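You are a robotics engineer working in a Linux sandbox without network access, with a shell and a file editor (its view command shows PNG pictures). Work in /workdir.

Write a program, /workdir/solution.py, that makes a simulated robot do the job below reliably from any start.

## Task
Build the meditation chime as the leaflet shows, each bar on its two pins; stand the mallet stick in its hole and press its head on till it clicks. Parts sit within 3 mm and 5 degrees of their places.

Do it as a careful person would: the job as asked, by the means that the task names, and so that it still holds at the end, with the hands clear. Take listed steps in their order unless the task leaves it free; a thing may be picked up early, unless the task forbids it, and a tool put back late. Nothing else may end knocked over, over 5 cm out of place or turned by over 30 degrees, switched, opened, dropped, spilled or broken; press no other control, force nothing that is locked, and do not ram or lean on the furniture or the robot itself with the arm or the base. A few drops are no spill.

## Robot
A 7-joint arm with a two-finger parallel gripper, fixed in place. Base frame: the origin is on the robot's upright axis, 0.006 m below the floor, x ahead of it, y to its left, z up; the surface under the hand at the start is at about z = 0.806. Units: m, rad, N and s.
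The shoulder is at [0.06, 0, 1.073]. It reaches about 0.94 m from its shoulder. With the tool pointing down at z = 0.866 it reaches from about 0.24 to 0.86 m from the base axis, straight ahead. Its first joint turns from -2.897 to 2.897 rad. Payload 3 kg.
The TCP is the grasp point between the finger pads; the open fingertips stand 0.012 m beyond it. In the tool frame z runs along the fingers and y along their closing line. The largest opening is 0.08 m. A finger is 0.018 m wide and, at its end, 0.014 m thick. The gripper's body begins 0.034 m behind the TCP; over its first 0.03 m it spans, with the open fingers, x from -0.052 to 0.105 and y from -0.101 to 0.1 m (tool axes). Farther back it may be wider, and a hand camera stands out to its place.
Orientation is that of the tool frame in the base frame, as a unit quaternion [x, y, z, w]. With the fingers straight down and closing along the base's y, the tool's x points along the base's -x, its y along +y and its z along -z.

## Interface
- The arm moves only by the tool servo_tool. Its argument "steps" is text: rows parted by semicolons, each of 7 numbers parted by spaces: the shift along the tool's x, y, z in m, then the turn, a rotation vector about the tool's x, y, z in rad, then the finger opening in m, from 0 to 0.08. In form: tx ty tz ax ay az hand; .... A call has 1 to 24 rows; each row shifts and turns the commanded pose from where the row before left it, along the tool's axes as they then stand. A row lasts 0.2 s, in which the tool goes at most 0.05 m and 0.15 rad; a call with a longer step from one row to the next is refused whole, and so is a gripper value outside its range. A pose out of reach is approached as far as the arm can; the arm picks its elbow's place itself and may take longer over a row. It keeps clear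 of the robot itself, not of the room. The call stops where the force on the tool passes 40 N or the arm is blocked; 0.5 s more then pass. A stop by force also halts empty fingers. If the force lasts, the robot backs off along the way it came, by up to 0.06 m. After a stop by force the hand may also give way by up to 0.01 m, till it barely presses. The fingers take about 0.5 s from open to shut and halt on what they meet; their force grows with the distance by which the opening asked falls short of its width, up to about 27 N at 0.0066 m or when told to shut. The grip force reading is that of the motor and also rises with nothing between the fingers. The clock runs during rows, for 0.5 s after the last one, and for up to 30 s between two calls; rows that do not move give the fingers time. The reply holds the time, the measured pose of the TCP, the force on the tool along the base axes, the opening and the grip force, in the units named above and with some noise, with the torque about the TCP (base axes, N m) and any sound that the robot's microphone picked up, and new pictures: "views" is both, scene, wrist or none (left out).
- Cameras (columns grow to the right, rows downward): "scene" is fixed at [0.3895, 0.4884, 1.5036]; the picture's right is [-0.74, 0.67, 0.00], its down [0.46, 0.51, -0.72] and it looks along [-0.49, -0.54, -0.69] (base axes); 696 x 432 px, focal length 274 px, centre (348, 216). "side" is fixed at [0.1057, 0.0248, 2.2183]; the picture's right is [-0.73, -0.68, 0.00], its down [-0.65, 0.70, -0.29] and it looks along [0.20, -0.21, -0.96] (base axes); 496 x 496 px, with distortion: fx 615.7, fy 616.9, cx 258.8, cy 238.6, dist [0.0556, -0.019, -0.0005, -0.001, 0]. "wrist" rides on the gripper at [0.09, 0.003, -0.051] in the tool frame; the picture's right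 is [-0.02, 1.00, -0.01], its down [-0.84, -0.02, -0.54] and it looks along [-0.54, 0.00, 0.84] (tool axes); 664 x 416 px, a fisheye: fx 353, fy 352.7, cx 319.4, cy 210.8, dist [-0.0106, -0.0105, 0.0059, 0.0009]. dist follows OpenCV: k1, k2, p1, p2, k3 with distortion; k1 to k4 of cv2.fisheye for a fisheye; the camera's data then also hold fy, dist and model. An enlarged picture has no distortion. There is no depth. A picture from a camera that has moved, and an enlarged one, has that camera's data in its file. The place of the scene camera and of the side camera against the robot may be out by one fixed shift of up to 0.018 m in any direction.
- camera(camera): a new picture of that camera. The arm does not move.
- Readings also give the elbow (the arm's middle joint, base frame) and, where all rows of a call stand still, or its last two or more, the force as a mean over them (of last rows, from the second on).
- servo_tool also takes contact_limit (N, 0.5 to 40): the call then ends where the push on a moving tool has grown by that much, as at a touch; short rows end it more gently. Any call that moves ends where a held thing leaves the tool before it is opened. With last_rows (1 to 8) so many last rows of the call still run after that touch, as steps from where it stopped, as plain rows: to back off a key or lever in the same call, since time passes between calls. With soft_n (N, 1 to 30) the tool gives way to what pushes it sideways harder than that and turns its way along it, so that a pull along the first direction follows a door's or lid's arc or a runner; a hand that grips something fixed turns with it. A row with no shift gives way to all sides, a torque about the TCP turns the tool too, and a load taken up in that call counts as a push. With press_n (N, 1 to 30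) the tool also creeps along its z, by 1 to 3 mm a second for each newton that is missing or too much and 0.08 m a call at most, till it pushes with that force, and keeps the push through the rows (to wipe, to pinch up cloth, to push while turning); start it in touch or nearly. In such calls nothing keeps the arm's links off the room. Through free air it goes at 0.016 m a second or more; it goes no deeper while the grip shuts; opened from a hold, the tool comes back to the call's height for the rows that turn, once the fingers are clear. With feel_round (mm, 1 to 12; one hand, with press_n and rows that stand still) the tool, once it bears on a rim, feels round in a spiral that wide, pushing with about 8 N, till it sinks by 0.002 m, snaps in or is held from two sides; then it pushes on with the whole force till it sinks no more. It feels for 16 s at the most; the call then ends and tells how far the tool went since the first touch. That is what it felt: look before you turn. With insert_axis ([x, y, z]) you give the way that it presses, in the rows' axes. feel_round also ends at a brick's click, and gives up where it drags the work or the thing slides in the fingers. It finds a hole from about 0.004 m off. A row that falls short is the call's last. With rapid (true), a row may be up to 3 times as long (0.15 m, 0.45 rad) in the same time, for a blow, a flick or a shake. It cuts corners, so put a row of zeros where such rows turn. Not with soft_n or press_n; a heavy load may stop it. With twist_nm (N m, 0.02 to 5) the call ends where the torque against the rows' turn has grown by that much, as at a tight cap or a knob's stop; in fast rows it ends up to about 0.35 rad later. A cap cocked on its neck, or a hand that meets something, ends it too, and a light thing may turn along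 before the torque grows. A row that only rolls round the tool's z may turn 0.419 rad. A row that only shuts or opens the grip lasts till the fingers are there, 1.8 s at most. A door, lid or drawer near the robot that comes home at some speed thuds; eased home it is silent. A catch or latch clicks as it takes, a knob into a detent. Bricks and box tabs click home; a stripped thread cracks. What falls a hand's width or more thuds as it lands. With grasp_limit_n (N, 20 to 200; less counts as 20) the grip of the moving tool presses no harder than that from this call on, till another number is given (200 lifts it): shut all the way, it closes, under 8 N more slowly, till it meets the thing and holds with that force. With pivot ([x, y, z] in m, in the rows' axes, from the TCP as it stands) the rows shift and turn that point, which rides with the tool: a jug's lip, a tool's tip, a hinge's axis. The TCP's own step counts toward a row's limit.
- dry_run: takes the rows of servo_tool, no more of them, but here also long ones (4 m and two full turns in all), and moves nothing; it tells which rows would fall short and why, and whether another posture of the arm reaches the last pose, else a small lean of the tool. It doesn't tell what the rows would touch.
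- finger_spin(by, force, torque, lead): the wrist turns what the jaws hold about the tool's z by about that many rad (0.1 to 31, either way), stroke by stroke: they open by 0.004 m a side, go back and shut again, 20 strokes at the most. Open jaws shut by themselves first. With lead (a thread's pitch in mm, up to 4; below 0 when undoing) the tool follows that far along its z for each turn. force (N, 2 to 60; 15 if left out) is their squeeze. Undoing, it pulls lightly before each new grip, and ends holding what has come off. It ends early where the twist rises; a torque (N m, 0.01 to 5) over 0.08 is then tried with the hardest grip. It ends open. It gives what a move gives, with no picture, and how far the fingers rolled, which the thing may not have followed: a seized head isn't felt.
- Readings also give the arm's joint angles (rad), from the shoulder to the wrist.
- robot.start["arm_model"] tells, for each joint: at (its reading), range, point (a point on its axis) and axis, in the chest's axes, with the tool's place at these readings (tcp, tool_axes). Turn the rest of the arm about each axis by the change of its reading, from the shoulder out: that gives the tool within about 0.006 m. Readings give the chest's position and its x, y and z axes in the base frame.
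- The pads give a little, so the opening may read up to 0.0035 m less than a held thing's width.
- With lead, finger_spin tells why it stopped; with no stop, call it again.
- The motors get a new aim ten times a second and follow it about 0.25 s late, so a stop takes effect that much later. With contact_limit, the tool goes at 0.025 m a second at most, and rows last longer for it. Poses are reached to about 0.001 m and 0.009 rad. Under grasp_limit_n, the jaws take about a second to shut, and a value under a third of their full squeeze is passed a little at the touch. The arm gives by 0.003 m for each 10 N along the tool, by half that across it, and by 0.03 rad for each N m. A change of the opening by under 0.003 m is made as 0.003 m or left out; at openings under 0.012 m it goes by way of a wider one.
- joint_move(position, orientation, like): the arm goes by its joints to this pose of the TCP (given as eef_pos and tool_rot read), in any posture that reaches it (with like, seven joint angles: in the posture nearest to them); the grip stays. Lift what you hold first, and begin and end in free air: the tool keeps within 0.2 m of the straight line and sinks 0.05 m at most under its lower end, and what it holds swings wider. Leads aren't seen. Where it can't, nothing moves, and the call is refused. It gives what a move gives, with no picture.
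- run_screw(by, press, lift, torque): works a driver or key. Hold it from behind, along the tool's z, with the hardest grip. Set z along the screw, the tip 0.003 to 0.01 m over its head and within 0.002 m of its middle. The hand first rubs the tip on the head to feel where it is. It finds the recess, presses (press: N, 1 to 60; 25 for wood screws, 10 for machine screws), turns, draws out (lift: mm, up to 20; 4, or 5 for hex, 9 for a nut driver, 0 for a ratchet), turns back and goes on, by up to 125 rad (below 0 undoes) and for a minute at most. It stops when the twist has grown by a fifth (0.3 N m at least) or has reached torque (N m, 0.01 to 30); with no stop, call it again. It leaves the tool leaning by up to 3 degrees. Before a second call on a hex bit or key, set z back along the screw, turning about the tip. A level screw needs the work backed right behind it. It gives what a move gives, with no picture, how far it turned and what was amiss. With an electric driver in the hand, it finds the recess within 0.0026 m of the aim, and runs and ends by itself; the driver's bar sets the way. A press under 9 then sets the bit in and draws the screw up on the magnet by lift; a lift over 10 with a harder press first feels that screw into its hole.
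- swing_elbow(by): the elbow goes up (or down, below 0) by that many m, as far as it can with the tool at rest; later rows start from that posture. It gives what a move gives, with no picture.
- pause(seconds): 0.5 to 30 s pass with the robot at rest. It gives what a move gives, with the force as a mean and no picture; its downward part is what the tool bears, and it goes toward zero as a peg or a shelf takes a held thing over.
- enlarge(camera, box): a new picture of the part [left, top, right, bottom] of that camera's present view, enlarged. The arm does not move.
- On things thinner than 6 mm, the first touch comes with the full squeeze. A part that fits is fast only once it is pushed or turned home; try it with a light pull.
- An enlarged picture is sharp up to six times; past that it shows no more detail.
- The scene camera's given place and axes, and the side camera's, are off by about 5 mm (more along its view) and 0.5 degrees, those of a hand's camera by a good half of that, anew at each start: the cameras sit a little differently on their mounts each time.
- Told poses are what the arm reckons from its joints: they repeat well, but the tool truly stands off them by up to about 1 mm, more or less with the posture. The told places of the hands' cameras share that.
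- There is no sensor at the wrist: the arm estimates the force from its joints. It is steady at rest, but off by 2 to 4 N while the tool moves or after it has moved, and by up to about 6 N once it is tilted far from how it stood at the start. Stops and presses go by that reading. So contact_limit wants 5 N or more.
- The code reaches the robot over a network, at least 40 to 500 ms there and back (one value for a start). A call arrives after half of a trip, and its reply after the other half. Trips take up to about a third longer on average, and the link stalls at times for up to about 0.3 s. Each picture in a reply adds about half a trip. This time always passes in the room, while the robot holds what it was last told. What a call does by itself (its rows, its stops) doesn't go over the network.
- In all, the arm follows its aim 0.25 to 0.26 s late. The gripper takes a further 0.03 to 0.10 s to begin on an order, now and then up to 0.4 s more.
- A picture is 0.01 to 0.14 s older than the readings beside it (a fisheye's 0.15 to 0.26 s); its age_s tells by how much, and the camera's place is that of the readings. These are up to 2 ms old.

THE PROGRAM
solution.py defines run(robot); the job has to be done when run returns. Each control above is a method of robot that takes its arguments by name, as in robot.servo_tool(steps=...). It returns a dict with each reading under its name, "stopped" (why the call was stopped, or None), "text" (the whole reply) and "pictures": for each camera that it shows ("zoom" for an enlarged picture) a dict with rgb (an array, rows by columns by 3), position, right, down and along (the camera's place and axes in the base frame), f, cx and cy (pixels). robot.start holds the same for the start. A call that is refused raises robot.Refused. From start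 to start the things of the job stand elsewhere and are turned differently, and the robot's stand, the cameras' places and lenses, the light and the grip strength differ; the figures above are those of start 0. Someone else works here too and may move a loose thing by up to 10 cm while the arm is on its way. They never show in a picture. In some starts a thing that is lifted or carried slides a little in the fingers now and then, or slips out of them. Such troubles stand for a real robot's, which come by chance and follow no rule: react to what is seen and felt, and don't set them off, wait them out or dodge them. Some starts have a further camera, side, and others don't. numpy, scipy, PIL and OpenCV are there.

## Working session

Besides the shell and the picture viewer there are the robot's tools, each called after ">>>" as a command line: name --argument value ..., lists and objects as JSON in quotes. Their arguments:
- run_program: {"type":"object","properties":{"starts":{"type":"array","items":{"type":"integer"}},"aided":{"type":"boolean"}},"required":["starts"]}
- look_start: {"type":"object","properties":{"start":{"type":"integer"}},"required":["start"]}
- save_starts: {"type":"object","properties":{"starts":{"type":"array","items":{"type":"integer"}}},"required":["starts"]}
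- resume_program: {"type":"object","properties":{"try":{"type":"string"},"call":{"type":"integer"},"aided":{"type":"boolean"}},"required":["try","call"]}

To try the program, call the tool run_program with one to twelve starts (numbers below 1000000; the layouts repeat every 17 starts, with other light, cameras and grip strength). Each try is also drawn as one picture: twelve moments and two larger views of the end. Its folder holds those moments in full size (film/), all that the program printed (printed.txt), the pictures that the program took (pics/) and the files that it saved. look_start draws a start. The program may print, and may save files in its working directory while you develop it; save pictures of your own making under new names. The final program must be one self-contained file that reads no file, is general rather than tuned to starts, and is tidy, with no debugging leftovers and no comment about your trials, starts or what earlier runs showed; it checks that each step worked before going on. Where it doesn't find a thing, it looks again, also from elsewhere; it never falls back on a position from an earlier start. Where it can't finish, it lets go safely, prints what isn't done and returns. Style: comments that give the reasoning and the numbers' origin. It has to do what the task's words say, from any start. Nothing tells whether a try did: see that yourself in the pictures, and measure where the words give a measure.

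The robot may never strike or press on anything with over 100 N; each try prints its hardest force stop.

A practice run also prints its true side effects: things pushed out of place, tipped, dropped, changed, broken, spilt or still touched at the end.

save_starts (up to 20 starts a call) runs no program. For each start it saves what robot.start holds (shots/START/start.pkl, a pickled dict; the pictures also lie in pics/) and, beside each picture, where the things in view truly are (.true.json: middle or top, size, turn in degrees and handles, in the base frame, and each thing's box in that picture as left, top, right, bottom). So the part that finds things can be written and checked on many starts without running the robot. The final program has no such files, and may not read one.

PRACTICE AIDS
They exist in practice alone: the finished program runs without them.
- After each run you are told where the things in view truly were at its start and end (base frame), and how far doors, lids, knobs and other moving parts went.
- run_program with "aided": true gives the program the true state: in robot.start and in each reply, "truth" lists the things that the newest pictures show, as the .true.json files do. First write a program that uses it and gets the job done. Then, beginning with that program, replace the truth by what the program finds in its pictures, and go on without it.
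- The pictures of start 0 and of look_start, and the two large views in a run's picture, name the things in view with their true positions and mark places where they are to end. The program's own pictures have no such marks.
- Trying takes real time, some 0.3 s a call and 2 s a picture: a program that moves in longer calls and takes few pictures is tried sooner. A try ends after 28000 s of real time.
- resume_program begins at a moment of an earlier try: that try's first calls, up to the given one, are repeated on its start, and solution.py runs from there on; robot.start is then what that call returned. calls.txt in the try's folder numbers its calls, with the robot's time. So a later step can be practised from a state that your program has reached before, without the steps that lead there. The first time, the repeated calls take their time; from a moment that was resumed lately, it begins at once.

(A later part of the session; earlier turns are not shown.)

>>> run_program --starts '[400,401,402,403,404,405,406,407]'

```text
start 400: the program ran to its end; ended at 800 s after 446 calls; force stops 0; side effects: none; picture: runs/064_start400/film.png
truly, at the start (base frame, m): chime base middle [0.375, 0.104, 0.822], turned -93.0 degrees; pin bridge middle [0.597, 0.159, 0.823], turned 79.0 degrees; pin bridge middle [0.632, 0.138, 0.823], turned 79.0 degrees; chime bar middle [0.404, -0.2, 0.818], turned -83.0 degrees; chime bar middle [0.414, 0.4, 0.818], turned 85.0 degrees; chime bar middle [0.397, -0.159, 0.818], turned -92.0 degrees; chime bar middle [0.411, -0.321, 0.818], turned 101.0 degrees; chime bar middle [0.422, 0.502, 0.818], turned -102.0 degrees; chime bar middle [0.408, 0.321, 0.818], turned -108.0 degrees; chime bar middle [0.387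, -0.267, 0.818], turned -101.0 degrees; chime bar middle [0.4, 0.456, 0.818], turned -80.0 degrees; mallet stick middle [0.618, -0.043, 0.879], turned 122.0 degrees; mallet head middle [0.538, 0.161, 0.81], turned -82.0 degrees; bridge board middle [0.621, 0.149, 0.812], turned -92.0 degrees; bar board middle [0.403, -0.237, 0.807], turned -92.0 degrees
truly, at the end (base frame, m): chime base middle [0.376, 0.105, 0.822], turned -93.0 degrees; pin bridge middle [0.343, 0.119, 0.851], turned 90.0 degrees; pin bridge middle [0.411, 0.116, 0.851], turned 83.0 degrees; chime bar middle [0.384, 0.231, 0.857], turned -93.0 degrees; chime bar middle [0.381, 0.198, 0.857], turned 87.0 degrees; chime bar middle [0.38, 0.167, 0.857], turned -93.0 degrees; chime bar middle [0.378, 0.134, 0.857], turned 87.0 degrees; chime bar middle [0.375, 0.101, 0.857], turned -93.0 degrees; chime bar middle [0.374, 0.069, 0.857], turned -93.0 degrees; chime bar middle [0.373, 0.035, 0.857], turned -93.0 degrees; chime bar middle [0.37, 0.003, 0.857], turned -93.0 degrees; mallet stick middle [0.367, -0.034, 0.881], turned 115.0 degrees; mallet head middle [0.367, -0.034, 0.955], turned -115.0 degrees; bar board middle [0.403, -0.235, 0.807], turned -92.0 degrees; add key middle [0.58, -0.265, 0.858], slid to -0.0 (shut 0.0, open 0.002)
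truly, parts that move: middle bench drawer slides from 0 (shut) to 360 (open) mm: 0 at the start, 0 to 0 on the way, 0 at the end; mat spray trigger turns from 0 (shut) to 20 (open) degrees: -0 at the start, -0 to -0 on the way, -0 at the end; add key slides from 0 (shut) to 2 (open) mm: -0 at the start, -0 to -0 on the way, -0 at the end; start key slides from 0 (shut) to 2 (open) mm: -0 at the start, -0 to -0 on the way, -0 at the end; clear key slides from 0 (shut) to 2 (open) mm: -0 at the start, -0 to -0 on the way, -0 at the end
The chime is built, and the mallet stands in its hole with its head on.

start 401: the program ran to its end; ended at 744 s after 405 calls; force stops 0; side effects: none; picture: runs/064_start401/film.png
truly, at the start (base frame, m): chime base middle [0.439, 0.027, 0.832], turned -87.0 degrees; pin bridge middle [0.572, 0.03, 0.833], turned 86.0 degrees; pin bridge middle [0.642, 0.008, 0.833], turned 91.0 degrees; chime bar middle [0.417, 0.351, 0.83], turned 73.0 degrees; chime bar middle [0.421, -0.302, 0.83], turned -96.0 degrees; chime bar middle [0.415, 0.407, 0.83], turned -103.0 degrees; chime bar middle [0.439, 0.456, 0.83], turned -116.0 degrees; chime bar middle [0.386, -0.408, 0.83], turned 94.0 degrees; chime bar middle [0.41, -0.353, 0.83], turned 100.0 degrees; chime bar middle [0.408, 0.28, 0.83], turned -104.0 degrees; chime bar middle [0.425, -0.248, 0.83], turned 70.0 degrees; mallet stick middle [0.565, -0.138, 0.89], turned 103.0 degrees; mallet head middle [0.575, 0.275, 0.82], turned 45.0 degrees; bar board middle [0.424, 0.358, 0.817], turned -93.0 degrees; yoga block middle [0.681, 0.403, 0.846], turned 39.0 degrees
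truly, at the end (base frame, m): chime base middle [0.439, 0.027, 0.832], turned -87.0 degrees; pin bridge middle [0.403, 0.038, 0.862], turned 96.0 degrees; pin bridge middle [0.474, 0.041, 0.862], turned 90.0 degrees; chime bar middle [0.433, 0.158, 0.869], turned 93.0 degrees; chime bar middle [0.433, 0.124, 0.869], turned -87.0 degrees; chime bar middle [0.436, 0.09, 0.869], turned -87.0 degrees; chime bar middle [0.437, 0.057, 0.869], turned -87.0 degrees; chime bar middle [0.439, 0.024, 0.869], turned 93.0 degrees; chime bar middle [0.441, -0.011, 0.869], turned 93.0 degrees; chime bar middle [0.443, -0.045, 0.869], turned -87.0 degrees; chime bar middle [0.444, -0.078, 0.869], turned 93.0 degrees; mallet stick middle [0.447, -0.117, 0.893], turned 109.0 degrees; mallet head middle [0.447, -0.117, 0.969], turned -14.0 degrees; bridge board middle [0.6, 0.028, 0.822], turned -94.0 degrees; bar board middle [0.416, -0.313, 0.817], turned -98.0 degrees; add key middle [0.577, -0.326, 0.867], slid to -0.0 (shut 0.0, open 0.002)
truly, parts that move: middle bench drawer slides from 0 (shut) to 360 (open) mm: 0 at the start, 0 to 0 on the way, 0 at the end; mat spray trigger turns from 0 (shut) to 20 (open) degrees: -0 at the start, -0 to -0 on the way, -0 at the end; add key slides from 0 (shut) to 2 (open) mm: -0 at the start, -0 to -0 on the way, -0 at the end; start key slides from 0 (shut) to 2 (open) mm: -0 at the start, -0 to -0 on the way, -0 at the end; clear key slides from 0 (shut) to 2 (open) mm: -0 at the start, -0 to -0 on the way, -0 at the end
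The chime is built, and the mallet stands in its hole with its head on.

start 402: the program ran to its end; ended at 1112 s after 480 calls; force stops 0; side effects: none; picture: runs/064_start402/film.png
truly, at the start (base frame, m): chime base middle [0.34, 0.431, 0.818], turned -44.0 degrees; pin bridge middle [0.462, 0.503, 0.818], turned 130.0 degrees; pin bridge middle [0.475, 0.549, 0.818], turned 133.0 degrees; chime bar middle [0.521, 0.194, 0.814], turned 112.0 degrees; chime bar middle [0.123, 0.62, 0.814], turned 152.0 degrees; chime bar middle [0.495, 0.236, 0.814], turned -57.0 degrees; chime bar middle [0.154, 0.58, 0.814], turned -43.0 degrees; chime bar middle [0.074, 0.638, 0.814], turned -34.0 degrees; chime bar middle [0.578, 0.062, 0.814], turned 129.0 degrees; chime bar middle [0.016, 0.671, 0.814], turned -3.0 degrees; chime bar middle [0.539, 0.12, 0.814], turned -72.0 degrees; mallet stick middle [0.598, 0.396, 0.876], turned 14.0 degrees; mallet head middle [0.316, 0.821, 0.806], turned -34.0 degrees; bridge board middle [0.479, 0.53, 0.807], turned -49.0 degrees; add key middle [0.656, 0.266, 0.852], slid to -0.0 (shut 0.0, open 0.002); middle bench drawer middle [0.337, 0.45, 0.662], slid to 0.0395 (shut 0.0, open 0.36)
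truly, at the end (base frame, m): chime base middle [0.34, 0.431, 0.818], turned -44.0 degrees; pin bridge middle [0.306, 0.415, 0.847], turned 139.0 degrees; pin bridge middle [0.355, 0.466, 0.847], turned 133.0 degrees; chime bar middle [0.245, 0.523, 0.854], turned 136.0 degrees; chime bar middle [0.269, 0.5, 0.854], turned 136.0 degrees; chime bar middle [0.294, 0.476, 0.854], turned -44.0 degrees; chime bar middle [0.319, 0.453, 0.854], turned -44.0 degrees; chime bar middle [0.342, 0.429, 0.854], turned -44.0 degrees; chime bar middle [0.367, 0.406, 0.854], turned 136.0 degrees; chime bar middle [0.391, 0.382, 0.854], turned -44.0 degrees; chime bar middle [0.415, 0.358, 0.854], turned -44.0 degrees; mallet stick middle [0.444, 0.331, 0.879], turned 2.0 degrees; mallet head middle [0.444, 0.331, 0.955], turned -81.0 degrees; bridge board middle [0.479, 0.53, 0.807], turned -49.0 degrees; add key middle [0.656, 0.266, 0.852], slid to -0.0 (shut 0.0, open 0.002); mat spray trigger middle [0.762, 0.438, 0.974], turned to -0.0 degrees (shut 0.0, open 20.0)
truly, parts that move: add key slides from 0 (shut) to 2 (open) mm: -0 at the start, -0 to -0 on the way, -0 at the end; middle bench drawer slides from 0 (shut) to 360 (open) mm: 39.5 at the start, 39.5 to 39.5 on the way, 39.5 at the end; start key slides from 0 (shut) to 2 (open) mm: -0 at the start, -0 to -0 on the way, -0 at the end; clear key slides from 0 (shut) to 2 (open) mm: -0 at the start, -0 to -0 on the way, -0 at the end; mat spray trigger turns from 0 (shut) to 20 (open) degrees: -0 at the start, -0 to -0 on the way, -0 at the end
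The chime is built, and the mallet stands in its hole with its head on.

start 403: the program ran to its end; ended at 811 s after 392 calls; force stops 0; side effects: none; picture: runs/064_start403/film.png
truly, at the start (base frame, m): chime base middle [0.427, 0.402, 0.814], turned -33.0 degrees; pin bridge middle [0.555, 0.534, 0.815], turned 131.0 degrees; pin bridge middle [0.572, 0.576, 0.815], turned 127.0 degrees; chime bar middle [0.252, 0.56, 0.811], turned -47.0 degrees; chime bar middle [0.192, 0.595, 0.811], turned 146.0 degrees; chime bar middle [0.147, 0.683, 0.811], turned 141.0 degrees; chime bar middle [0.631, 0.156, 0.811], turned -69.0 degrees; chime bar middle [0.698, 0.068, 0.811], turned -55.0 degrees; chime bar middle [0.597, 0.21, 0.811], turned -38.0 degrees; chime bar middle [0.673, 0.133, 0.811], turned -68.0 degrees; chime bar middle [0.165, 0.638, 0.811], turned 132.0 degrees; mallet stick middle [0.698, 0.398, 0.871], turned 146.0 degrees; mallet head middle [0.562, 0.423, 0.802], turned -91.0 degrees; bridge board middle [0.573, 0.545, 0.804], turned -47.0 degrees; bar board middle [0.185, 0.616, 0.799], turned -48.0 degrees; middle bench drawer middle [0.448, 0.439, 0.659], slid to 0.0414 (shut 0.0, open 0.36)
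truly, at the end (base frame, m): chime base middle [0.426, 0.402, 0.814], turned -33.0 degrees; pin bridge middle [0.397, 0.381, 0.843], turned 150.0 degrees; pin bridge middle [0.434, 0.438, 0.843], turned 144.0 degrees; chime bar middle [0.319, 0.472, 0.849], turned -33.0 degrees; chime bar middle [0.346, 0.454, 0.849], turned 147.0 degrees; chime bar middle [0.375, 0.436, 0.849], turned 147.0 degrees; chime bar middle [0.403, 0.419, 0.849], turned -33.0 degrees; chime bar middle [0.429, 0.4, 0.849], turned -33.0 degrees; chime bar middle [0.457, 0.383, 0.849], turned -33.0 degrees; chime bar middle [0.484, 0.364, 0.849], turned -33.0 degrees; chime bar middle [0.513, 0.346, 0.849], turned 147.0 degrees; mallet stick middle [0.544, 0.326, 0.874], turned 148.0 degrees; mallet head middle [0.544, 0.326, 0.947], turned -93.0 degrees; bridge board middle [0.573, 0.545, 0.804], turned -47.0 degrees; bar board middle [0.657, 0.133, 0.799], turned -55.0 degrees; add key middle [0.781, 0.266, 0.849], slid to -0.0 (shut 0.0, open 0.002)
truly, parts that move: middle bench drawer slides from 0 (shut) to 360 (open) mm: 41.4 at the start, 41.4 to 41.4 on the way, 41.4 at the end; add key slides from 0 (shut) to 2 (open) mm: -0 at the start, -0 to -0 on the way, -0 at the end; start key slides from 0 (shut) to 2 (open) mm: -0 at the start, -0 to -0 on the way, -0 at the end; clear key slides from 0 (shut) to 2 (open) mm: -0 at the start, -0 to -0 on the way, -0 at the end; mat spray trigger turns from 0 (shut) to 20 (open) degrees: -0 at the start, -0 to -0 on the way, -0 at the end
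The chime is built, and the mallet stands in its hole with its head on.

start 404: the program ran to its end; ended at 925 s after 457 calls; force stops 0; side effects: none; picture: runs/064_start404/film.png
truly, at the start (base frame, m): chime base middle [0.534, 0.178, 0.824], turned -79.0 degrees; pin bridge middle [0.706, 0.246, 0.825], turned 88.0 degrees; pin bridge middle [0.762, 0.231, 0.825], turned 95.0 degrees; chime bar middle [0.475, 0.592, 0.82], turned -103.0 degrees; chime bar middle [0.568, -0.229, 0.82], turned 107.0 degrees; chime bar middle [0.538, -0.171, 0.82], turned 88.0 degrees; chime bar middle [0.534, -0.133, 0.82], turned 88.0 degrees; chime bar middle [0.491, 0.477, 0.82], turned -78.0 degrees; chime bar middle [0.511, 0.404, 0.82], turned 82.0 degrees; chime bar middle [0.508, 0.533, 0.82], turned -83.0 degrees; chime bar middle [0.527, -0.053, 0.82], turned -80.0 degrees; mallet stick middle [0.756, 0.064, 0.887], turned -75.0 degrees; mallet head middle [0.681, 0.435, 0.82], turned -100.0 degrees; bar board middle [0.548, -0.148, 0.807], turned -86.0 degrees
truly, at the end (base frame, m): chime base middle [0.534, 0.178, 0.824], turned -79.0 degrees; pin bridge middle [0.493, 0.183, 0.856], turned 104.0 degrees; pin bridge middle [0.568, 0.199, 0.856], turned 98.0 degrees; chime bar middle [0.507, 0.317, 0.864], turned -78.0 degrees; chime bar middle [0.514, 0.281, 0.864], turned 101.0 degrees; chime bar middle [0.521, 0.245, 0.864], turned 101.0 degrees; chime bar middle [0.527, 0.208, 0.864], turned 101.0 degrees; chime bar middle [0.534, 0.173, 0.864], turned -79.0 degrees; chime bar middle [0.541, 0.136, 0.864], turned 102.0 degrees; chime bar middle [0.548, 0.101, 0.864], turned 101.0 degrees; chime bar middle [0.555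, 0.066, 0.864], turned -79.0 degrees; mallet stick middle [0.564, 0.025, 0.89], turned -90.0 degrees; mallet head middle [0.564, 0.025, 0.972], turned -120.0 degrees; bar board middle [0.548, -0.148, 0.807], turned -86.0 degrees; add key middle [0.728, -0.148, 0.857], slid to -0.0 (shut 0.0, open 0.002); bridge board middle [0.736, 0.236, 0.813], turned -86.0 degrees
truly, parts that move: middle bench drawer slides from 0 (shut) to 360 (open) mm: 0 at the start, 0 to 0 on the way, 0 at the end; add key slides from 0 (shut) to 2 (open) mm: -0 at the start, -0 to -0 on the way, -0 at the end; start key slides from 0 (shut) to 2 (open) mm: -0 at the start, -0 to -0 on the way, -0 at the end; mat spray trigger turns from 0 (shut) to 20 (open) degrees: -0 at the start, -0 to -0 on the way, -0 at the end; clear key slides from 0 (shut) to 2 (open) mm: -0 at the start, -0 to -0 on the way, -0 at the end
The chime is built, and the mallet stands in its hole with its head on.

start 405: the program ran to its end; ended at 627 s after 381 calls; force stops 0; side effects: none; picture: runs/064_start405/film.png
truly, at the start (base frame, m): chime base middle [0.511, 0.171, 0.815], turned -96.0 degrees; pin bridge middle [0.62, 0.143, 0.815], turned 95.0 degrees; pin bridge middle [0.666, 0.189, 0.815], turned 95.0 degrees; chime bar middle [0.422, 0.47, 0.811], turned 88.0 degrees; chime bar middle [0.518, -0.146, 0.811], turned -79.0 degrees; chime bar middle [0.484, -0.242, 0.811], turned 82.0 degrees; chime bar middle [0.405, 0.392, 0.811], turned -86.0 degrees; chime bar middle [0.434, 0.601, 0.811], turned -96.0 degrees; chime bar middle [0.519, -0.084, 0.811], turned 87.0 degrees; chime bar middle [0.438, 0.526, 0.811], turned -117.0 degrees; chime bar middle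 [0.518, -0.202, 0.811], turned 95.0 degrees; mallet stick middle [0.658, 0.004, 0.871], turned 8.0 degrees; mallet head middle [0.673, 0.487, 0.803], turned -44.0 degrees; bridge board middle [0.669, 0.188, 0.805], turned -87.0 degrees; bar board middle [0.519, -0.159, 0.799], turned -103.0 degrees; add key middle [0.687, -0.165, 0.85], slid to -0.0 (shut 0.0, open 0.002)
truly, at the end (base frame, m): chime base middle [0.511, 0.171, 0.815], turned -96.0 degrees; pin bridge middle [0.479, 0.187, 0.843], turned 88.0 degrees; pin bridge middle [0.547, 0.18, 0.843], turned 81.0 degrees; chime bar middle [0.524, 0.297, 0.85], turned 84.0 degrees; chime bar middle [0.521, 0.265, 0.85], turned -96.0 degrees; chime bar middle [0.517, 0.231, 0.85], turned 85.0 degrees; chime bar middle [0.514, 0.2, 0.85], turned -96.0 degrees; chime bar middle [0.511, 0.168, 0.85], turned -96.0 degrees; chime bar middle [0.507, 0.134, 0.85], turned 85.0 degrees; chime bar middle [0.504, 0.102, 0.85], turned -96.0 degrees; chime bar middle [0.501, 0.069, 0.85], turned 85.0 degrees; mallet stick middle [0.498, 0.032, 0.874], turned 9.0 degrees; mallet head middle [0.498, 0.032, 0.947], turned -79.0 degrees; bridge board middle [0.669, 0.188, 0.805], turned -87.0 degrees; add key middle [0.687, -0.165, 0.85], slid to -0.0 (shut 0.0, open 0.002); bar board middle [0.519, -0.159, 0.799], turned -103.0 degrees
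truly, parts that move: add key slides from 0 (shut) to 2 (open) mm: -0 at the start, -0 to -0 on the way, -0 at the end; middle bench drawer slides from 0 (shut) to 360 (open) mm: 0 at the start, 0 to 0 on the way, 0 at the end; start key slides from 0 (shut) to 2 (open) mm: -0 at the start, -0 to -0 on the way, -0 at the end; mat spray trigger turns from 0 (shut) to 20 (open) degrees: -0 at the start, -0 to -0 on the way, -0 at the end; clear key slides from 0 (shut) to 2 (open) mm: -0 at the start, -0 to -0 on the way, -0 at the end
The chime is built, and the mallet stands in its hole with its head on.

start 406: the program ran to its end; ended at 677 s after 419 calls; force stops 0; side effects: none; picture: runs/064_start406/film.png
truly, at the start (base frame, m): chime base middle [0.397, 0.46, 0.825], turned -53.0 degrees; pin bridge middle [0.5, 0.592, 0.826], turned 145.0 degrees; pin bridge middle [0.532, 0.647, 0.826], turned -45.0 degrees; chime bar middle [0.136, 0.651, 0.82], turned 152.0 degrees; chime bar middle [0.6, 0.233, 0.82], turned -35.0 degrees; chime bar middle [0.191, 0.603, 0.82], turned 152.0 degrees; chime bar middle [0.041, 0.733, 0.82], turned 128.0 degrees; chime bar middle [0.685, 0.16, 0.82], turned -29.0 degrees; chime bar middle [0.544, 0.295, 0.82], turned 142.0 degrees; chime bar middle [0.08, 0.691, 0.82], turned 128.0 degrees; chime bar middle [0.641, 0.206, 0.82], turned 147.0 degrees; mallet stick middle [0.639, 0.495, 0.888], turned -151.0 degrees; mallet head middle [0.325, 0.707, 0.82], turned 157.0 degrees; bar board middle [0.627, 0.23, 0.807], turned -41.0 degrees
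truly, at the end (base frame, m): chime base middle [0.397, 0.46, 0.825], turned -53.0 degrees; pin bridge middle [0.358, 0.448, 0.857], turned -50.0 degrees; pin bridge middle [0.419, 0.494, 0.857], turned -56.0 degrees; chime bar middle [0.312, 0.573, 0.865], turned 127.0 degrees; chime bar middle [0.334, 0.544, 0.865], turned -53.0 degrees; chime bar middle [0.356, 0.515, 0.865], turned 127.0 degrees; chime bar middle [0.378, 0.486, 0.865], turned 127.0 degrees; chime bar middle [0.4, 0.456, 0.865], turned -53.0 degrees; chime bar middle [0.422, 0.427, 0.865], turned 127.0 degrees; chime bar middle [0.444, 0.398, 0.865], turned 127.0 degrees; chime bar middle [0.466, 0.368, 0.865], turned 127.0 degrees; mallet stick middle [0.491, 0.334, 0.891], turned -142.0 degrees; mallet head middle [0.491, 0.334, 0.974], turned 131.0 degrees; bar board middle [0.627, 0.23, 0.807], turned -41.0 degrees; add key middle [0.74, 0.354, 0.857], slid to -0.0 (shut 0.0, open 0.002); start key middle [0.769, 0.326, 0.857], slid to -0.0 (shut 0.0, open 0.002)
truly, parts that move: middle bench drawer slides from 0 (shut) to 360 (open) mm: 0 at the start, 0 to 0 on the way, 0 at the end; add key slides from 0 (shut) to 2 (open) mm: -0 at the start, -0 to -0 on the way, -0 at the end; start key slides from 0 (shut) to 2 (open) mm: -0 at the start, -0 to -0 on the way, -0 at the end; clear key slides from 0 (shut) to 2 (open) mm: -0 at the start, -0 to -0 on the way, -0 at the end; mat spray trigger turns from 0 (shut) to 20 (open) degrees: -0 at the start, -0 to -0 on the way, -0 at the end
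The chime is built, and the mallet stands in its hole with its head on.

start 407: the program ran to its end; ended at 698 s after 383 calls; force stops 1, the hardest at 40 N; side effects: none; picture: runs/064_start407/film.png
truly, at the start (base frame, m): chime base middle [0.49, 0.14, 0.834], turned -84.0 degrees; pin bridge middle [0.671, 0.166, 0.835], turned 81.0 degrees; pin bridge middle [0.729, 0.212, 0.835], turned -105.0 degrees; chime bar middle [0.525, 0.598, 0.831], turned 67.0 degrees; chime bar middle [0.514, 0.464, 0.831], turned -106.0 degrees; chime bar middle [0.459, -0.138, 0.831], turned -80.0 degrees; chime bar middle [0.48, -0.301, 0.831], turned 114.0 degrees; chime bar middle [0.501, 0.392, 0.831], turned 77.0 degrees; chime bar middle [0.53, 0.508, 0.831], turned -107.0 degrees; chime bar middle [0.446, -0.094, 0.831], turned -68.0 degrees; chime bar middle [0.465, -0.233, 0.831], turned 80.0 degrees; mallet stick middle [0.664, -0.055, 0.896], turned 139.0 degrees; mallet head middle [0.689, 0.337, 0.83], turned 167.0 degrees; bar board middle [0.463, -0.189, 0.818], turned -79.0 degrees; add key middle [0.646, -0.2, 0.867], slid to -0.0 (shut 0.0, open 0.002); start key middle [0.645, -0.24, 0.867], slid to -0.0 (shut 0.0, open 0.002)
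truly, at the end (base frame, m): chime base middle [0.49, 0.141, 0.834], turned -84.0 degrees; pin bridge middle [0.451, 0.15, 0.865], turned 100.0 degrees; pin bridge middle [0.525, 0.159, 0.865], turned -87.0 degrees; chime bar middle [0.475, 0.279, 0.872], turned 96.0 degrees; chime bar middle [0.479, 0.243, 0.872], turned -84.0 degrees; chime bar middle [0.483, 0.209, 0.872], turned -84.0 degrees; chime bar middle [0.487, 0.173, 0.872], turned 97.0 degrees; chime bar middle [0.49, 0.136, 0.872], turned 96.0 degrees; chime bar middle [0.495, 0.102, 0.872], turned -84.0 degrees; chime bar middle [0.498, 0.066, 0.872], turned -84.0 degrees; chime bar middle [0.502, 0.03, 0.872], turned 96.0 degrees; mallet stick middle [0.507, -0.011, 0.899], turned 141.0 degrees; mallet head middle [0.507, -0.011, 0.979], turned 144.0 degrees; bar board middle [0.463, -0.189, 0.818], turned -79.0 degrees; add key middle [0.646, -0.2, 0.867], slid to -0.0 (shut 0.0, open 0.002); start key middle [0.645, -0.24, 0.867], slid to -0.0 (shut 0.0, open 0.002)
truly, parts that move: add key slides from 0 (shut) to 2 (open) mm: -0 at the start, -0 to -0 on the way, -0 at the end; start key slides from 0 (shut) to 2 (open) mm: -0 at the start, -0 to -0 on the way, -0 at the end; middle bench drawer slides from 0 (shut) to 360 (open) mm: 0 at the start, 0 to 0 on the way, 0 at the end; clear key slides from 0 (shut) to 2 (open) mm: -0 at the start, -0 to -0 on the way, -0 at the end; mat spray trigger turns from 0 (shut) to 20 (open) degrees: -0 at the start, -0 to -0 on the way, -0 at the end
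The chime is built, and the mallet stands in its hole with its head on.
```

```bash
cd /workdir && ./T 064 2>&1 | cut -c1-260 | head -60; wc -l src/*; cat build.sh
```

```text
#064_start400 >p7:{'out of reach, approached as far as arm c red+ ora+ yel+ gre+ tea+ blu+ pur+ whi+ bri+ bri+ sti+ hea+
p25 bridge: !p27:bridge isn't bri? bri+ slidep33 !p35:bridge isn't bri? bri+ g6 L =0.5
p121 review: =1.0
#064_start401
p106 review: =0.4
#064_start402
p43 orange: g4 !p45:orange bar slipped ora+ g4 L =1.0
p92 stick: g2 L L =0.4
p104 head: !p109:hand's way !p114:hand's way !p119:hand's way !p124:hand's way g136 L P8 P20 P23 =0.5
p135 review: =0.3
#064_start403
p106 review: =0.4
#064_start404
p49 yellow: slidep50 g2 L =0.7
p74 purple: g3 !p76:purple bar slipped pur? pur+ g27 layp83 !p86:purple bar isn't pur+ g10 L =0.3
p124 review: =1.4
#064_start405
p106 review: =0.5
#064_start406
p99 head: !p104:head isn't hea+ g7 L P5 P19 =1.3
p118 review: =0.9
#064_start407 >p10:force on tool passed its limit at 40 N (re red+ ora+ yel+ gre+ tea+ blu+ pur+ whi+ bri+ bri+ sti+ hea+
p106 review: =0.5
    36 src/00_head.py
    61 src/10_geometry.py
   224 src/15_parts.py
   400 src/20_view.py
   242 src/40_arm.py
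   418 src/50_bench.py
   232 src/60_grasp.py
   502 src/70_job.py
    10 src/90_run.py
  2125 total
#!/bin/bash
cd /workdir
if [ "$1" = final ]; then cat src/[0-9]*.py | grep -v '#dev$' > solution.py
else cat src/[0-9]*.py dev/hook.py > solution.py; fi
python3 -m py_compile solution.py && wc -l solution.py
```

```bash
cd /workdir && cat src/00_head.py src/10_geometry.py src/15_parts.py
```

```text
"""Build the meditation chime: two bridges, eight bars, the mallet stick and its head.

Everything is measured with the hand camera. Each part is a small model of convex
solids. It is found by its outline on the bench and then fitted to the edges in the
pictures: where it lies, once more in the fingers, and again on its seat. Views of the
base from several sides first give the kit's size and the error of the camera's mount.
"""
import collections
import contextlib
import copy
import functools
import heapq
import itertools

import cv2
import numpy as np
from scipy import fft
from scipy.optimize import least_squares
from scipy.spatial import ConvexHull, cKDTree
from scipy.spatial.transform import Rotation

MM = 0.001
UP = np.array([0.0, 0.0, 1.0])
STRAIGHT = (0, 0, 0)    # no lean

# From the robot's description.
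WIDE = 0.08            # largest opening
MAX_ROWS = 24          # rows in one servo_tool call
FINGERTIP = 0.012      # fingertips beyond the TCP
TOUCH = 8              # N that count as a touch; the force reading errs by up to 4 N
LIGHT = 5              # N, the lightest push that this reading can keep up
FIRM = 36              # N for a push fit of 25 N, with friction and the reading's error
CREEP = 0.0015         # m a row toward a touch; at twice that, hard things already meet with 40 N
BENCH_GUESS = 0.80     # only where the first search looks; the true height is measured


# ---------------------------------------------------------------------------
# Poses (4 x 4 matrices)
# ---------------------------------------------------------------------------

def unit(v):
    return v / np.maximum(np.linalg.norm(v, axis=-1, keepdims=True), 1e-12)


def wrap(angle):
    return (angle + np.pi) % (2 * np.pi) - np.pi


def both_ways(*sizes):
    return [0] + [sign * size for size in sizes for sign in (1, -1)]


def pose(shift=(0, 0, 0), turn=(0, 0, 0)):
    """A pose from its origin and a rotation vector or matrix."""
    result = np.eye(4)
    turn = np.asarray(turn, float)
    result[:3, :3] = turn if turn.ndim == 2 else cv2.Rodrigues(turn)[0]
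    result[:3, 3] = shift
    return result


def pointing(shift, way):
    """A pose whose z is tipped the shortest way from straight up to that way."""
    return pose(shift, unit(np.cross(UP, way)) * np.arccos(np.clip(way[2], -1, 1)))


def spins(count):
    return [pose(turn=(0, 0, angle)) for angle in np.linspace(0, 2 * np.pi, count, endpoint=False)]


def inverse(frame):
    return pose(-frame[:3, 3] @ frame[:3, :3], frame[:3, :3].T)


def carry(frame, points):
    """Points given in a frame, expressed in that frame's parent."""
    return np.asarray(points) @ frame[:3, :3].T + frame[:3, 3]


def difference(start, end):
    """Shift and rotation vector from one pose to another, in the first one's axes."""
    step = inverse(start) @ end
    return np.r_[step[:3, 3], Rotation.from_matrix(step[:3, :3]).as_rotvec()]


def heading(v):
    return np.arctan2(v[1], v[0])


def raised(frame, height):
    return pose(UP * height) @ frame


def levelled(frame, height):
    return pose((*frame[:2, 3], height), (0, 0, heading(frame[:3, 0])))


# ---------------------------------------------------------------------------
# Models. Lengths are in mm, measured in enlarged pictures of the kit and scaled to a
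# pin pitch of 34 mm. All parts of a kit share one size factor, found anew in each run.
# ---------------------------------------------------------------------------

PITCH = 34.0
FIRST_PIN = -132.3                          # along the base, from its middle
DOWELS = ((-115.3, 41.4), (88.7, 29.8))     # one bridge's pair; the other's is mirrored
STICK_HOLE, HOLE_DEPTH = 144.6, 25.8
BASE_HEIGHT, DOWEL_HEIGHT = 36.0, 12.4
BRIDGE_HEIGHT, FELT_HEIGHT, PIN_HEIGHT = 17.7, 2.0, 16.2
BAR_THICKNESS = 7.9
STICK_LENGTH, SHAFT_RADIUS, SLEEVE_LENGTH, SLEEVE_RADIUS = 149.7, 4.03, 54.3, 5.5
HEAD_RADIUS, HEAD_FLAT = 14.0, 10.3         # the flat with the socket, below the centre
SOCKET_RADIUS, SOCKET_DEPTH = 4.2, 11.2
BOARD_HEIGHT, RAIL_HEIGHT = 8.0, 17.0       # what the loose parts lie on, over the bench

# The leaflet's order, longest bar first. A paint is a hue and its play, in degrees as the
# hand camera shows them, and the saturation below which it is more likely bare wood.
BAR_PAINTS = {"red": (3, 13, 0.4), "orange": (25, 12, 0.58), "yellow": (47, 13, 0.53),
              "green": (120, 33, 0.28), "teal": (182, 28, 0.3), "blue": (226, 18, 0.35),
              "purple": (280, 30, 0.26), "white": "white"}
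HEAD_PAINT = (338, 34, 0.25)


class Part:
    """A rigid thing: convex solids, and flat outlines (marks) that face along its z."""

    def __init__(self, name, solids, marks=(), paint=None, turns=2):
        self.name, self.paint = name, paint
        self.turns = turns      # in how many turns about its z it looks alike; 0: in all
        self.drawing = ([np.vstack(solid) for solid in solids], [np.array(m, float) for m in marks])
        self.tint = np.eye(3)   # how contrasts in red, green and blue count for its edges
        self.core = (1, 1, 1)   # takes a point of a round part's skin to its axis or centre
        self.hem = -np.inf      # the outline below this height isn't used
        self.pose = None
        self.resize(1.0)

    def resize(self, size):
        self.solids, self.marks = ([p * size * MM for p in shapes] for shapes in self.drawing)
        self.planes = [np.unique(ConvexHull(s).equations.round(7), axis=0) for s in self.solids]
        self.corners = np.vstack(self.solids)
        body = self.solids[0] if self.turns else self.corners
        self.centre, self.extent = (body.min(axis=0) + body.max(axis=0)) / 2, np.ptp(body, axis=0)

    @property
    def place(self):
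        return self.pose[:3, 3]

    @property
    def middle(self):
        return carry(self.pose, self.centre)

    @property
    def top(self):
        """The point over its middle that is level with the highest edge there."""
        return self.middle + UP * (abs(self.pose[2, 1:3]) @ self.extent[1:] / 2)

    @property
    def bottom(self):
        return carry(self.pose, self.corners)[:, 2].min()

    def turned(self, turn):
        """Its pose after a turn about its middle."""
        return self.pose @ pose(self.centre, turn) @ pose(-self.centre)

    def distance(self, points, at=None):
        """How far the points are outside the part at least, here or at another pose; negative inside."""
        local = carry(inverse(self.pose if at is None else at), points)
        result = np.maximum(local - self.corners.max(axis=0), self.corners.min(axis=0) - local).max(axis=1)
        near = result < 25 * MM
        result[near] = np.min([(local[near] @ p[:, :3].T + p[:, 3]).max(axis=1) for p in self.planes], axis=0)
        return result

    def hides(self, points, eye):
        """Which of the points lie behind the part, seen from the eye."""
        points, eye = carry(inverse(self.pose), points), carry(inverse(self.pose), eye)
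        rays = unit(points - eye)
        hidden = np.zeros(len(points), bool)
        for solid, planes in zip(self.solids, self.planes):
            middle = solid.mean(axis=0)
            passes = np.linalg.norm(np.cross(rays, middle - eye), axis=1)
            near = np.flatnonzero(passes < np.linalg.norm(solid - middle, axis=1).max())
            # Shrunk by 0.05 mm, a solid doesn't hide its own outline.
            outside = points[near] @ planes[:, :3].T + planes[:, 3] + 0.05 * MM
            slope = (eye - points[near]) @ planes[:, :3].T + 1e-15
            crossing = -outside / slope
            enters = np.where(slope < 0, crossing, 0).max(axis=1, initial=0)
            hidden[near] |= enters < np.where(slope > 0, crossing, 1).min(axis=1, initial=1)
        return hidden

    def outline(self, eye):
        """Points and tangents along the silhouettes and marks, and each point's shape number."""
        eye = carry(inverse(self.pose), eye)
        loops = [mark for mark in self.marks if eye[2] > mark[0, 2]]
        for solid in self.solids:
            sight = unit(solid.mean(axis=0) - eye)
            across = np.linalg.svd(sight[None])[2][1]
            across = np.array([across, np.cross(sight, across)])
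            flat = (solid - eye) @ across.T / ((solid - eye) @ sight)[:, None]
            loops.append(solid[cv2.convexHull(np.float32(flat * 1000), returnPoints=False).ravel()])
        points, tangents, shapes = [], [], []
        for number, loop in enumerate(loops):
            sides = np.roll(loop, -1, axis=0) - loop
            lengths = np.linalg.norm(np.cross(sides, unit(loop - eye)), axis=1)
            ends = np.cumsum(lengths)
            # The limits keep a small hole from being outvoted by a long edge.
            count = int(np.clip(ends[-1] / (1.2 * MM), 24, 140))
            along = (np.arange(count) + 0.5) * ends[-1] / count
            side = np.searchsorted(ends, along)
            points.append(loop[side] + sides[side] * (1 - (ends[side] - along) / lengths[side])[:, None])
            tangents.append(unit(sides[side]))
            shapes.append(np.full(count, number))
        return (carry(self.pose, np.vstack(points)), np.vstack(tangents) @ self.pose[:3, :3].T,
                np.concatenate(shapes))

    def skin(self):
        """Points over the part's surface, some 3 mm apart, for clearance checks."""
        points = []
        for solid in self.solids:
            if len(solid) == 8:
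                low, high = solid.min(axis=0), solid.max(axis=0)
                grid = np.stack(np.meshgrid(*(np.linspace(a, b, int((b - a) / (3 * MM)) + 2)
                                              for a, b in zip(low, high))), -1).reshape(-1, 3)
                points.append(grid[np.any((grid == low) | (grid == high), axis=1)])
            else:
                rings = solid[::2].reshape(-1, 12, 3)
                for lower, upper in zip(rings, rings[1:]):
                    points.extend(np.linspace(lower, upper, int((upper - lower)[0, 2] / (3 * MM)) + 2))
        return carry(self.pose, np.vstack(points))


def ring(x, y, z, radius, count=24):
    angles = np.linspace(0, 2 * np.pi, count, endpoint=False)
    return np.column_stack([x + radius * np.cos(angles), y + radius * np.sin(angles), np.full(count, z)])


def rod(x, y, *levels):
    """A round solid from (height, radius) pairs."""
    return [ring(x, y, z, radius) for z, radius in levels]


def plate(x0, x1, y0, y1, z):
    return np.array([(x0, y0, z), (x1, y0, z), (x1, y1, z), (x0, y1, z)], float)


def block(length, width, height):
    """Top and bottom of a box whose top's middle is the origin."""
    return [plate(-length / 2, length / 2, -width / 2, width / 2, z) for z in (0, -height)]


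def make_base():
    body = block(329, 123.1, 34)
    dowels = [rod(x, side * y, (0, 3), (5, 3), (10.6, 3), (DOWEL_HEIGHT, 1.95))
              for x, y in DOWELS for side in (-1, 1)]
    black_wedge = [(-133.5, -20, 0), (106.8, -8, 0), (106.8, 8, 0), (-133.5, 20, 0)]
    return Part("base", [body] + dowels, [black_wedge, ring(STICK_HOLE, 0, 0, 5.95)], turns=1)


def make_bridge():
    body = block(271.6, 18.05, BRIDGE_HEIGHT)
    # A bridge runs 3.3 degrees askew on the base, so its own pitch is a little longer.
    pitch = PITCH * 1.0016
    pins = (np.arange(8) - 3.5) * pitch
    solids = [body] + [rod(x, 0, (0, 6.8), (FELT_HEIGHT, 6.8)) for x in pins]
    solids += [rod(x, 0, (FELT_HEIGHT, 1.9), (8, 1.9), (14.7, 1.9), (PIN_HEIGHT, 0.95)) for x in pins]
    return Part("bridge", solids, [ring(side * 3 * pitch, 0, 0, 3.47) for side in (-1, 1)])


def make_bar(number, colour):
    length = 153.4 - 6.97 * number
    # The holes are at the nodes of the bar's first mode, 0.224 of its length from the ends.
    holes = [ring(side * 0.2765 * length, 0, 0, 3.03) for side in (-1, 1)]
    return Part(colour + " bar", [block(length, 20, BAR_THICKNESS)], holes, BAR_PAINTS[colour])


def make_stick():
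    """The origin is the middle of the top end."""
    foot, joint = -STICK_LENGTH, SLEEVE_LENGTH - STICK_LENGTH
    shaft = rod(0, 0, (joint, SHAFT_RADIUS), (joint / 2, SHAFT_RADIUS), (-1.9, SHAFT_RADIUS), (0, 2.85))
    sleeve = rod(0, 0, (foot, 4), (foot + 2, SLEEVE_RADIUS), (joint - 5, SLEEVE_RADIUS), (joint, SHAFT_RADIUS))
    stick = Part("stick", [shaft, sleeve], turns=0)
    stick.core = (0, 0, 1)
    stick.tint = 1.5 * np.eye(3)            # the shaft hardly stands out from the bench
    stick.hem = (30 - STICK_LENGTH) * MM    # the foot is in its holder, or black on the dark base
    return stick


def make_head():
    """The origin is the ball's centre."""
    latitudes = np.linspace(-np.arcsin(HEAD_FLAT / HEAD_RADIUS), 1.5, 14)
    levels = zip(HEAD_RADIUS * np.sin(latitudes), HEAD_RADIUS * np.cos(latitudes))
    head = Part("head", [rod(0, 0, *levels)], paint=HEAD_PAINT, turns=0)
    head.core = (0, 0, 0)
    # The ball is as bright as the wood and ringed by its shadow: only its pinkness outlines it.
    pink = unit(np.array([1.0, -2.0, 1.0]))
    head.tint = 0.3 * np.eye(3) + 2 * np.outer(pink, pink)
    return head


def make_hand(opening, tool, fingers=True, body=True):
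    """The gripper in the tool frame, from the description and from pictures of it."""
    solids = []
    for side in (-1, 1) * fingers:
        def level(half_width, inner, outer, z):
            pad = opening / 2 / MM
            return plate(-half_width, half_width, side * (pad + inner), side * (pad + outer), z)
        solids += [[level(9, 0, 14.3, 12), level(9, 0, 14.3, -6)],
                   [level(10, 8, 15.5, -6), level(11, 11, 26, -23), level(11, 11, 26, -34)]]
    if body:
        solids += [[plate(-20, 20, -101, 101, -34), plate(-29, 29, -103, 103, -108)],
                   [plate(-53, -25, -50, 50, -46), plate(-53, -25, -50, 50, -84)],
                   [plate(76, 110, -17, 17, -48), plate(25, 110, -17, 17, -98)],
                   [plate(-48, 48, -90, 90, -108), plate(-70, 70, -90, 90, -260)]]
    hand = Part("hand", solids)
    hand.pose = tool
    return hand


def make_forearm():
    """From the wrist toward the elbow; it bulges to the arm's left."""
    return Part("forearm", [[plate(-half, half, -58, 130, z) for half, z in ((22, -52), (52, -22), (60, 300))]])
```

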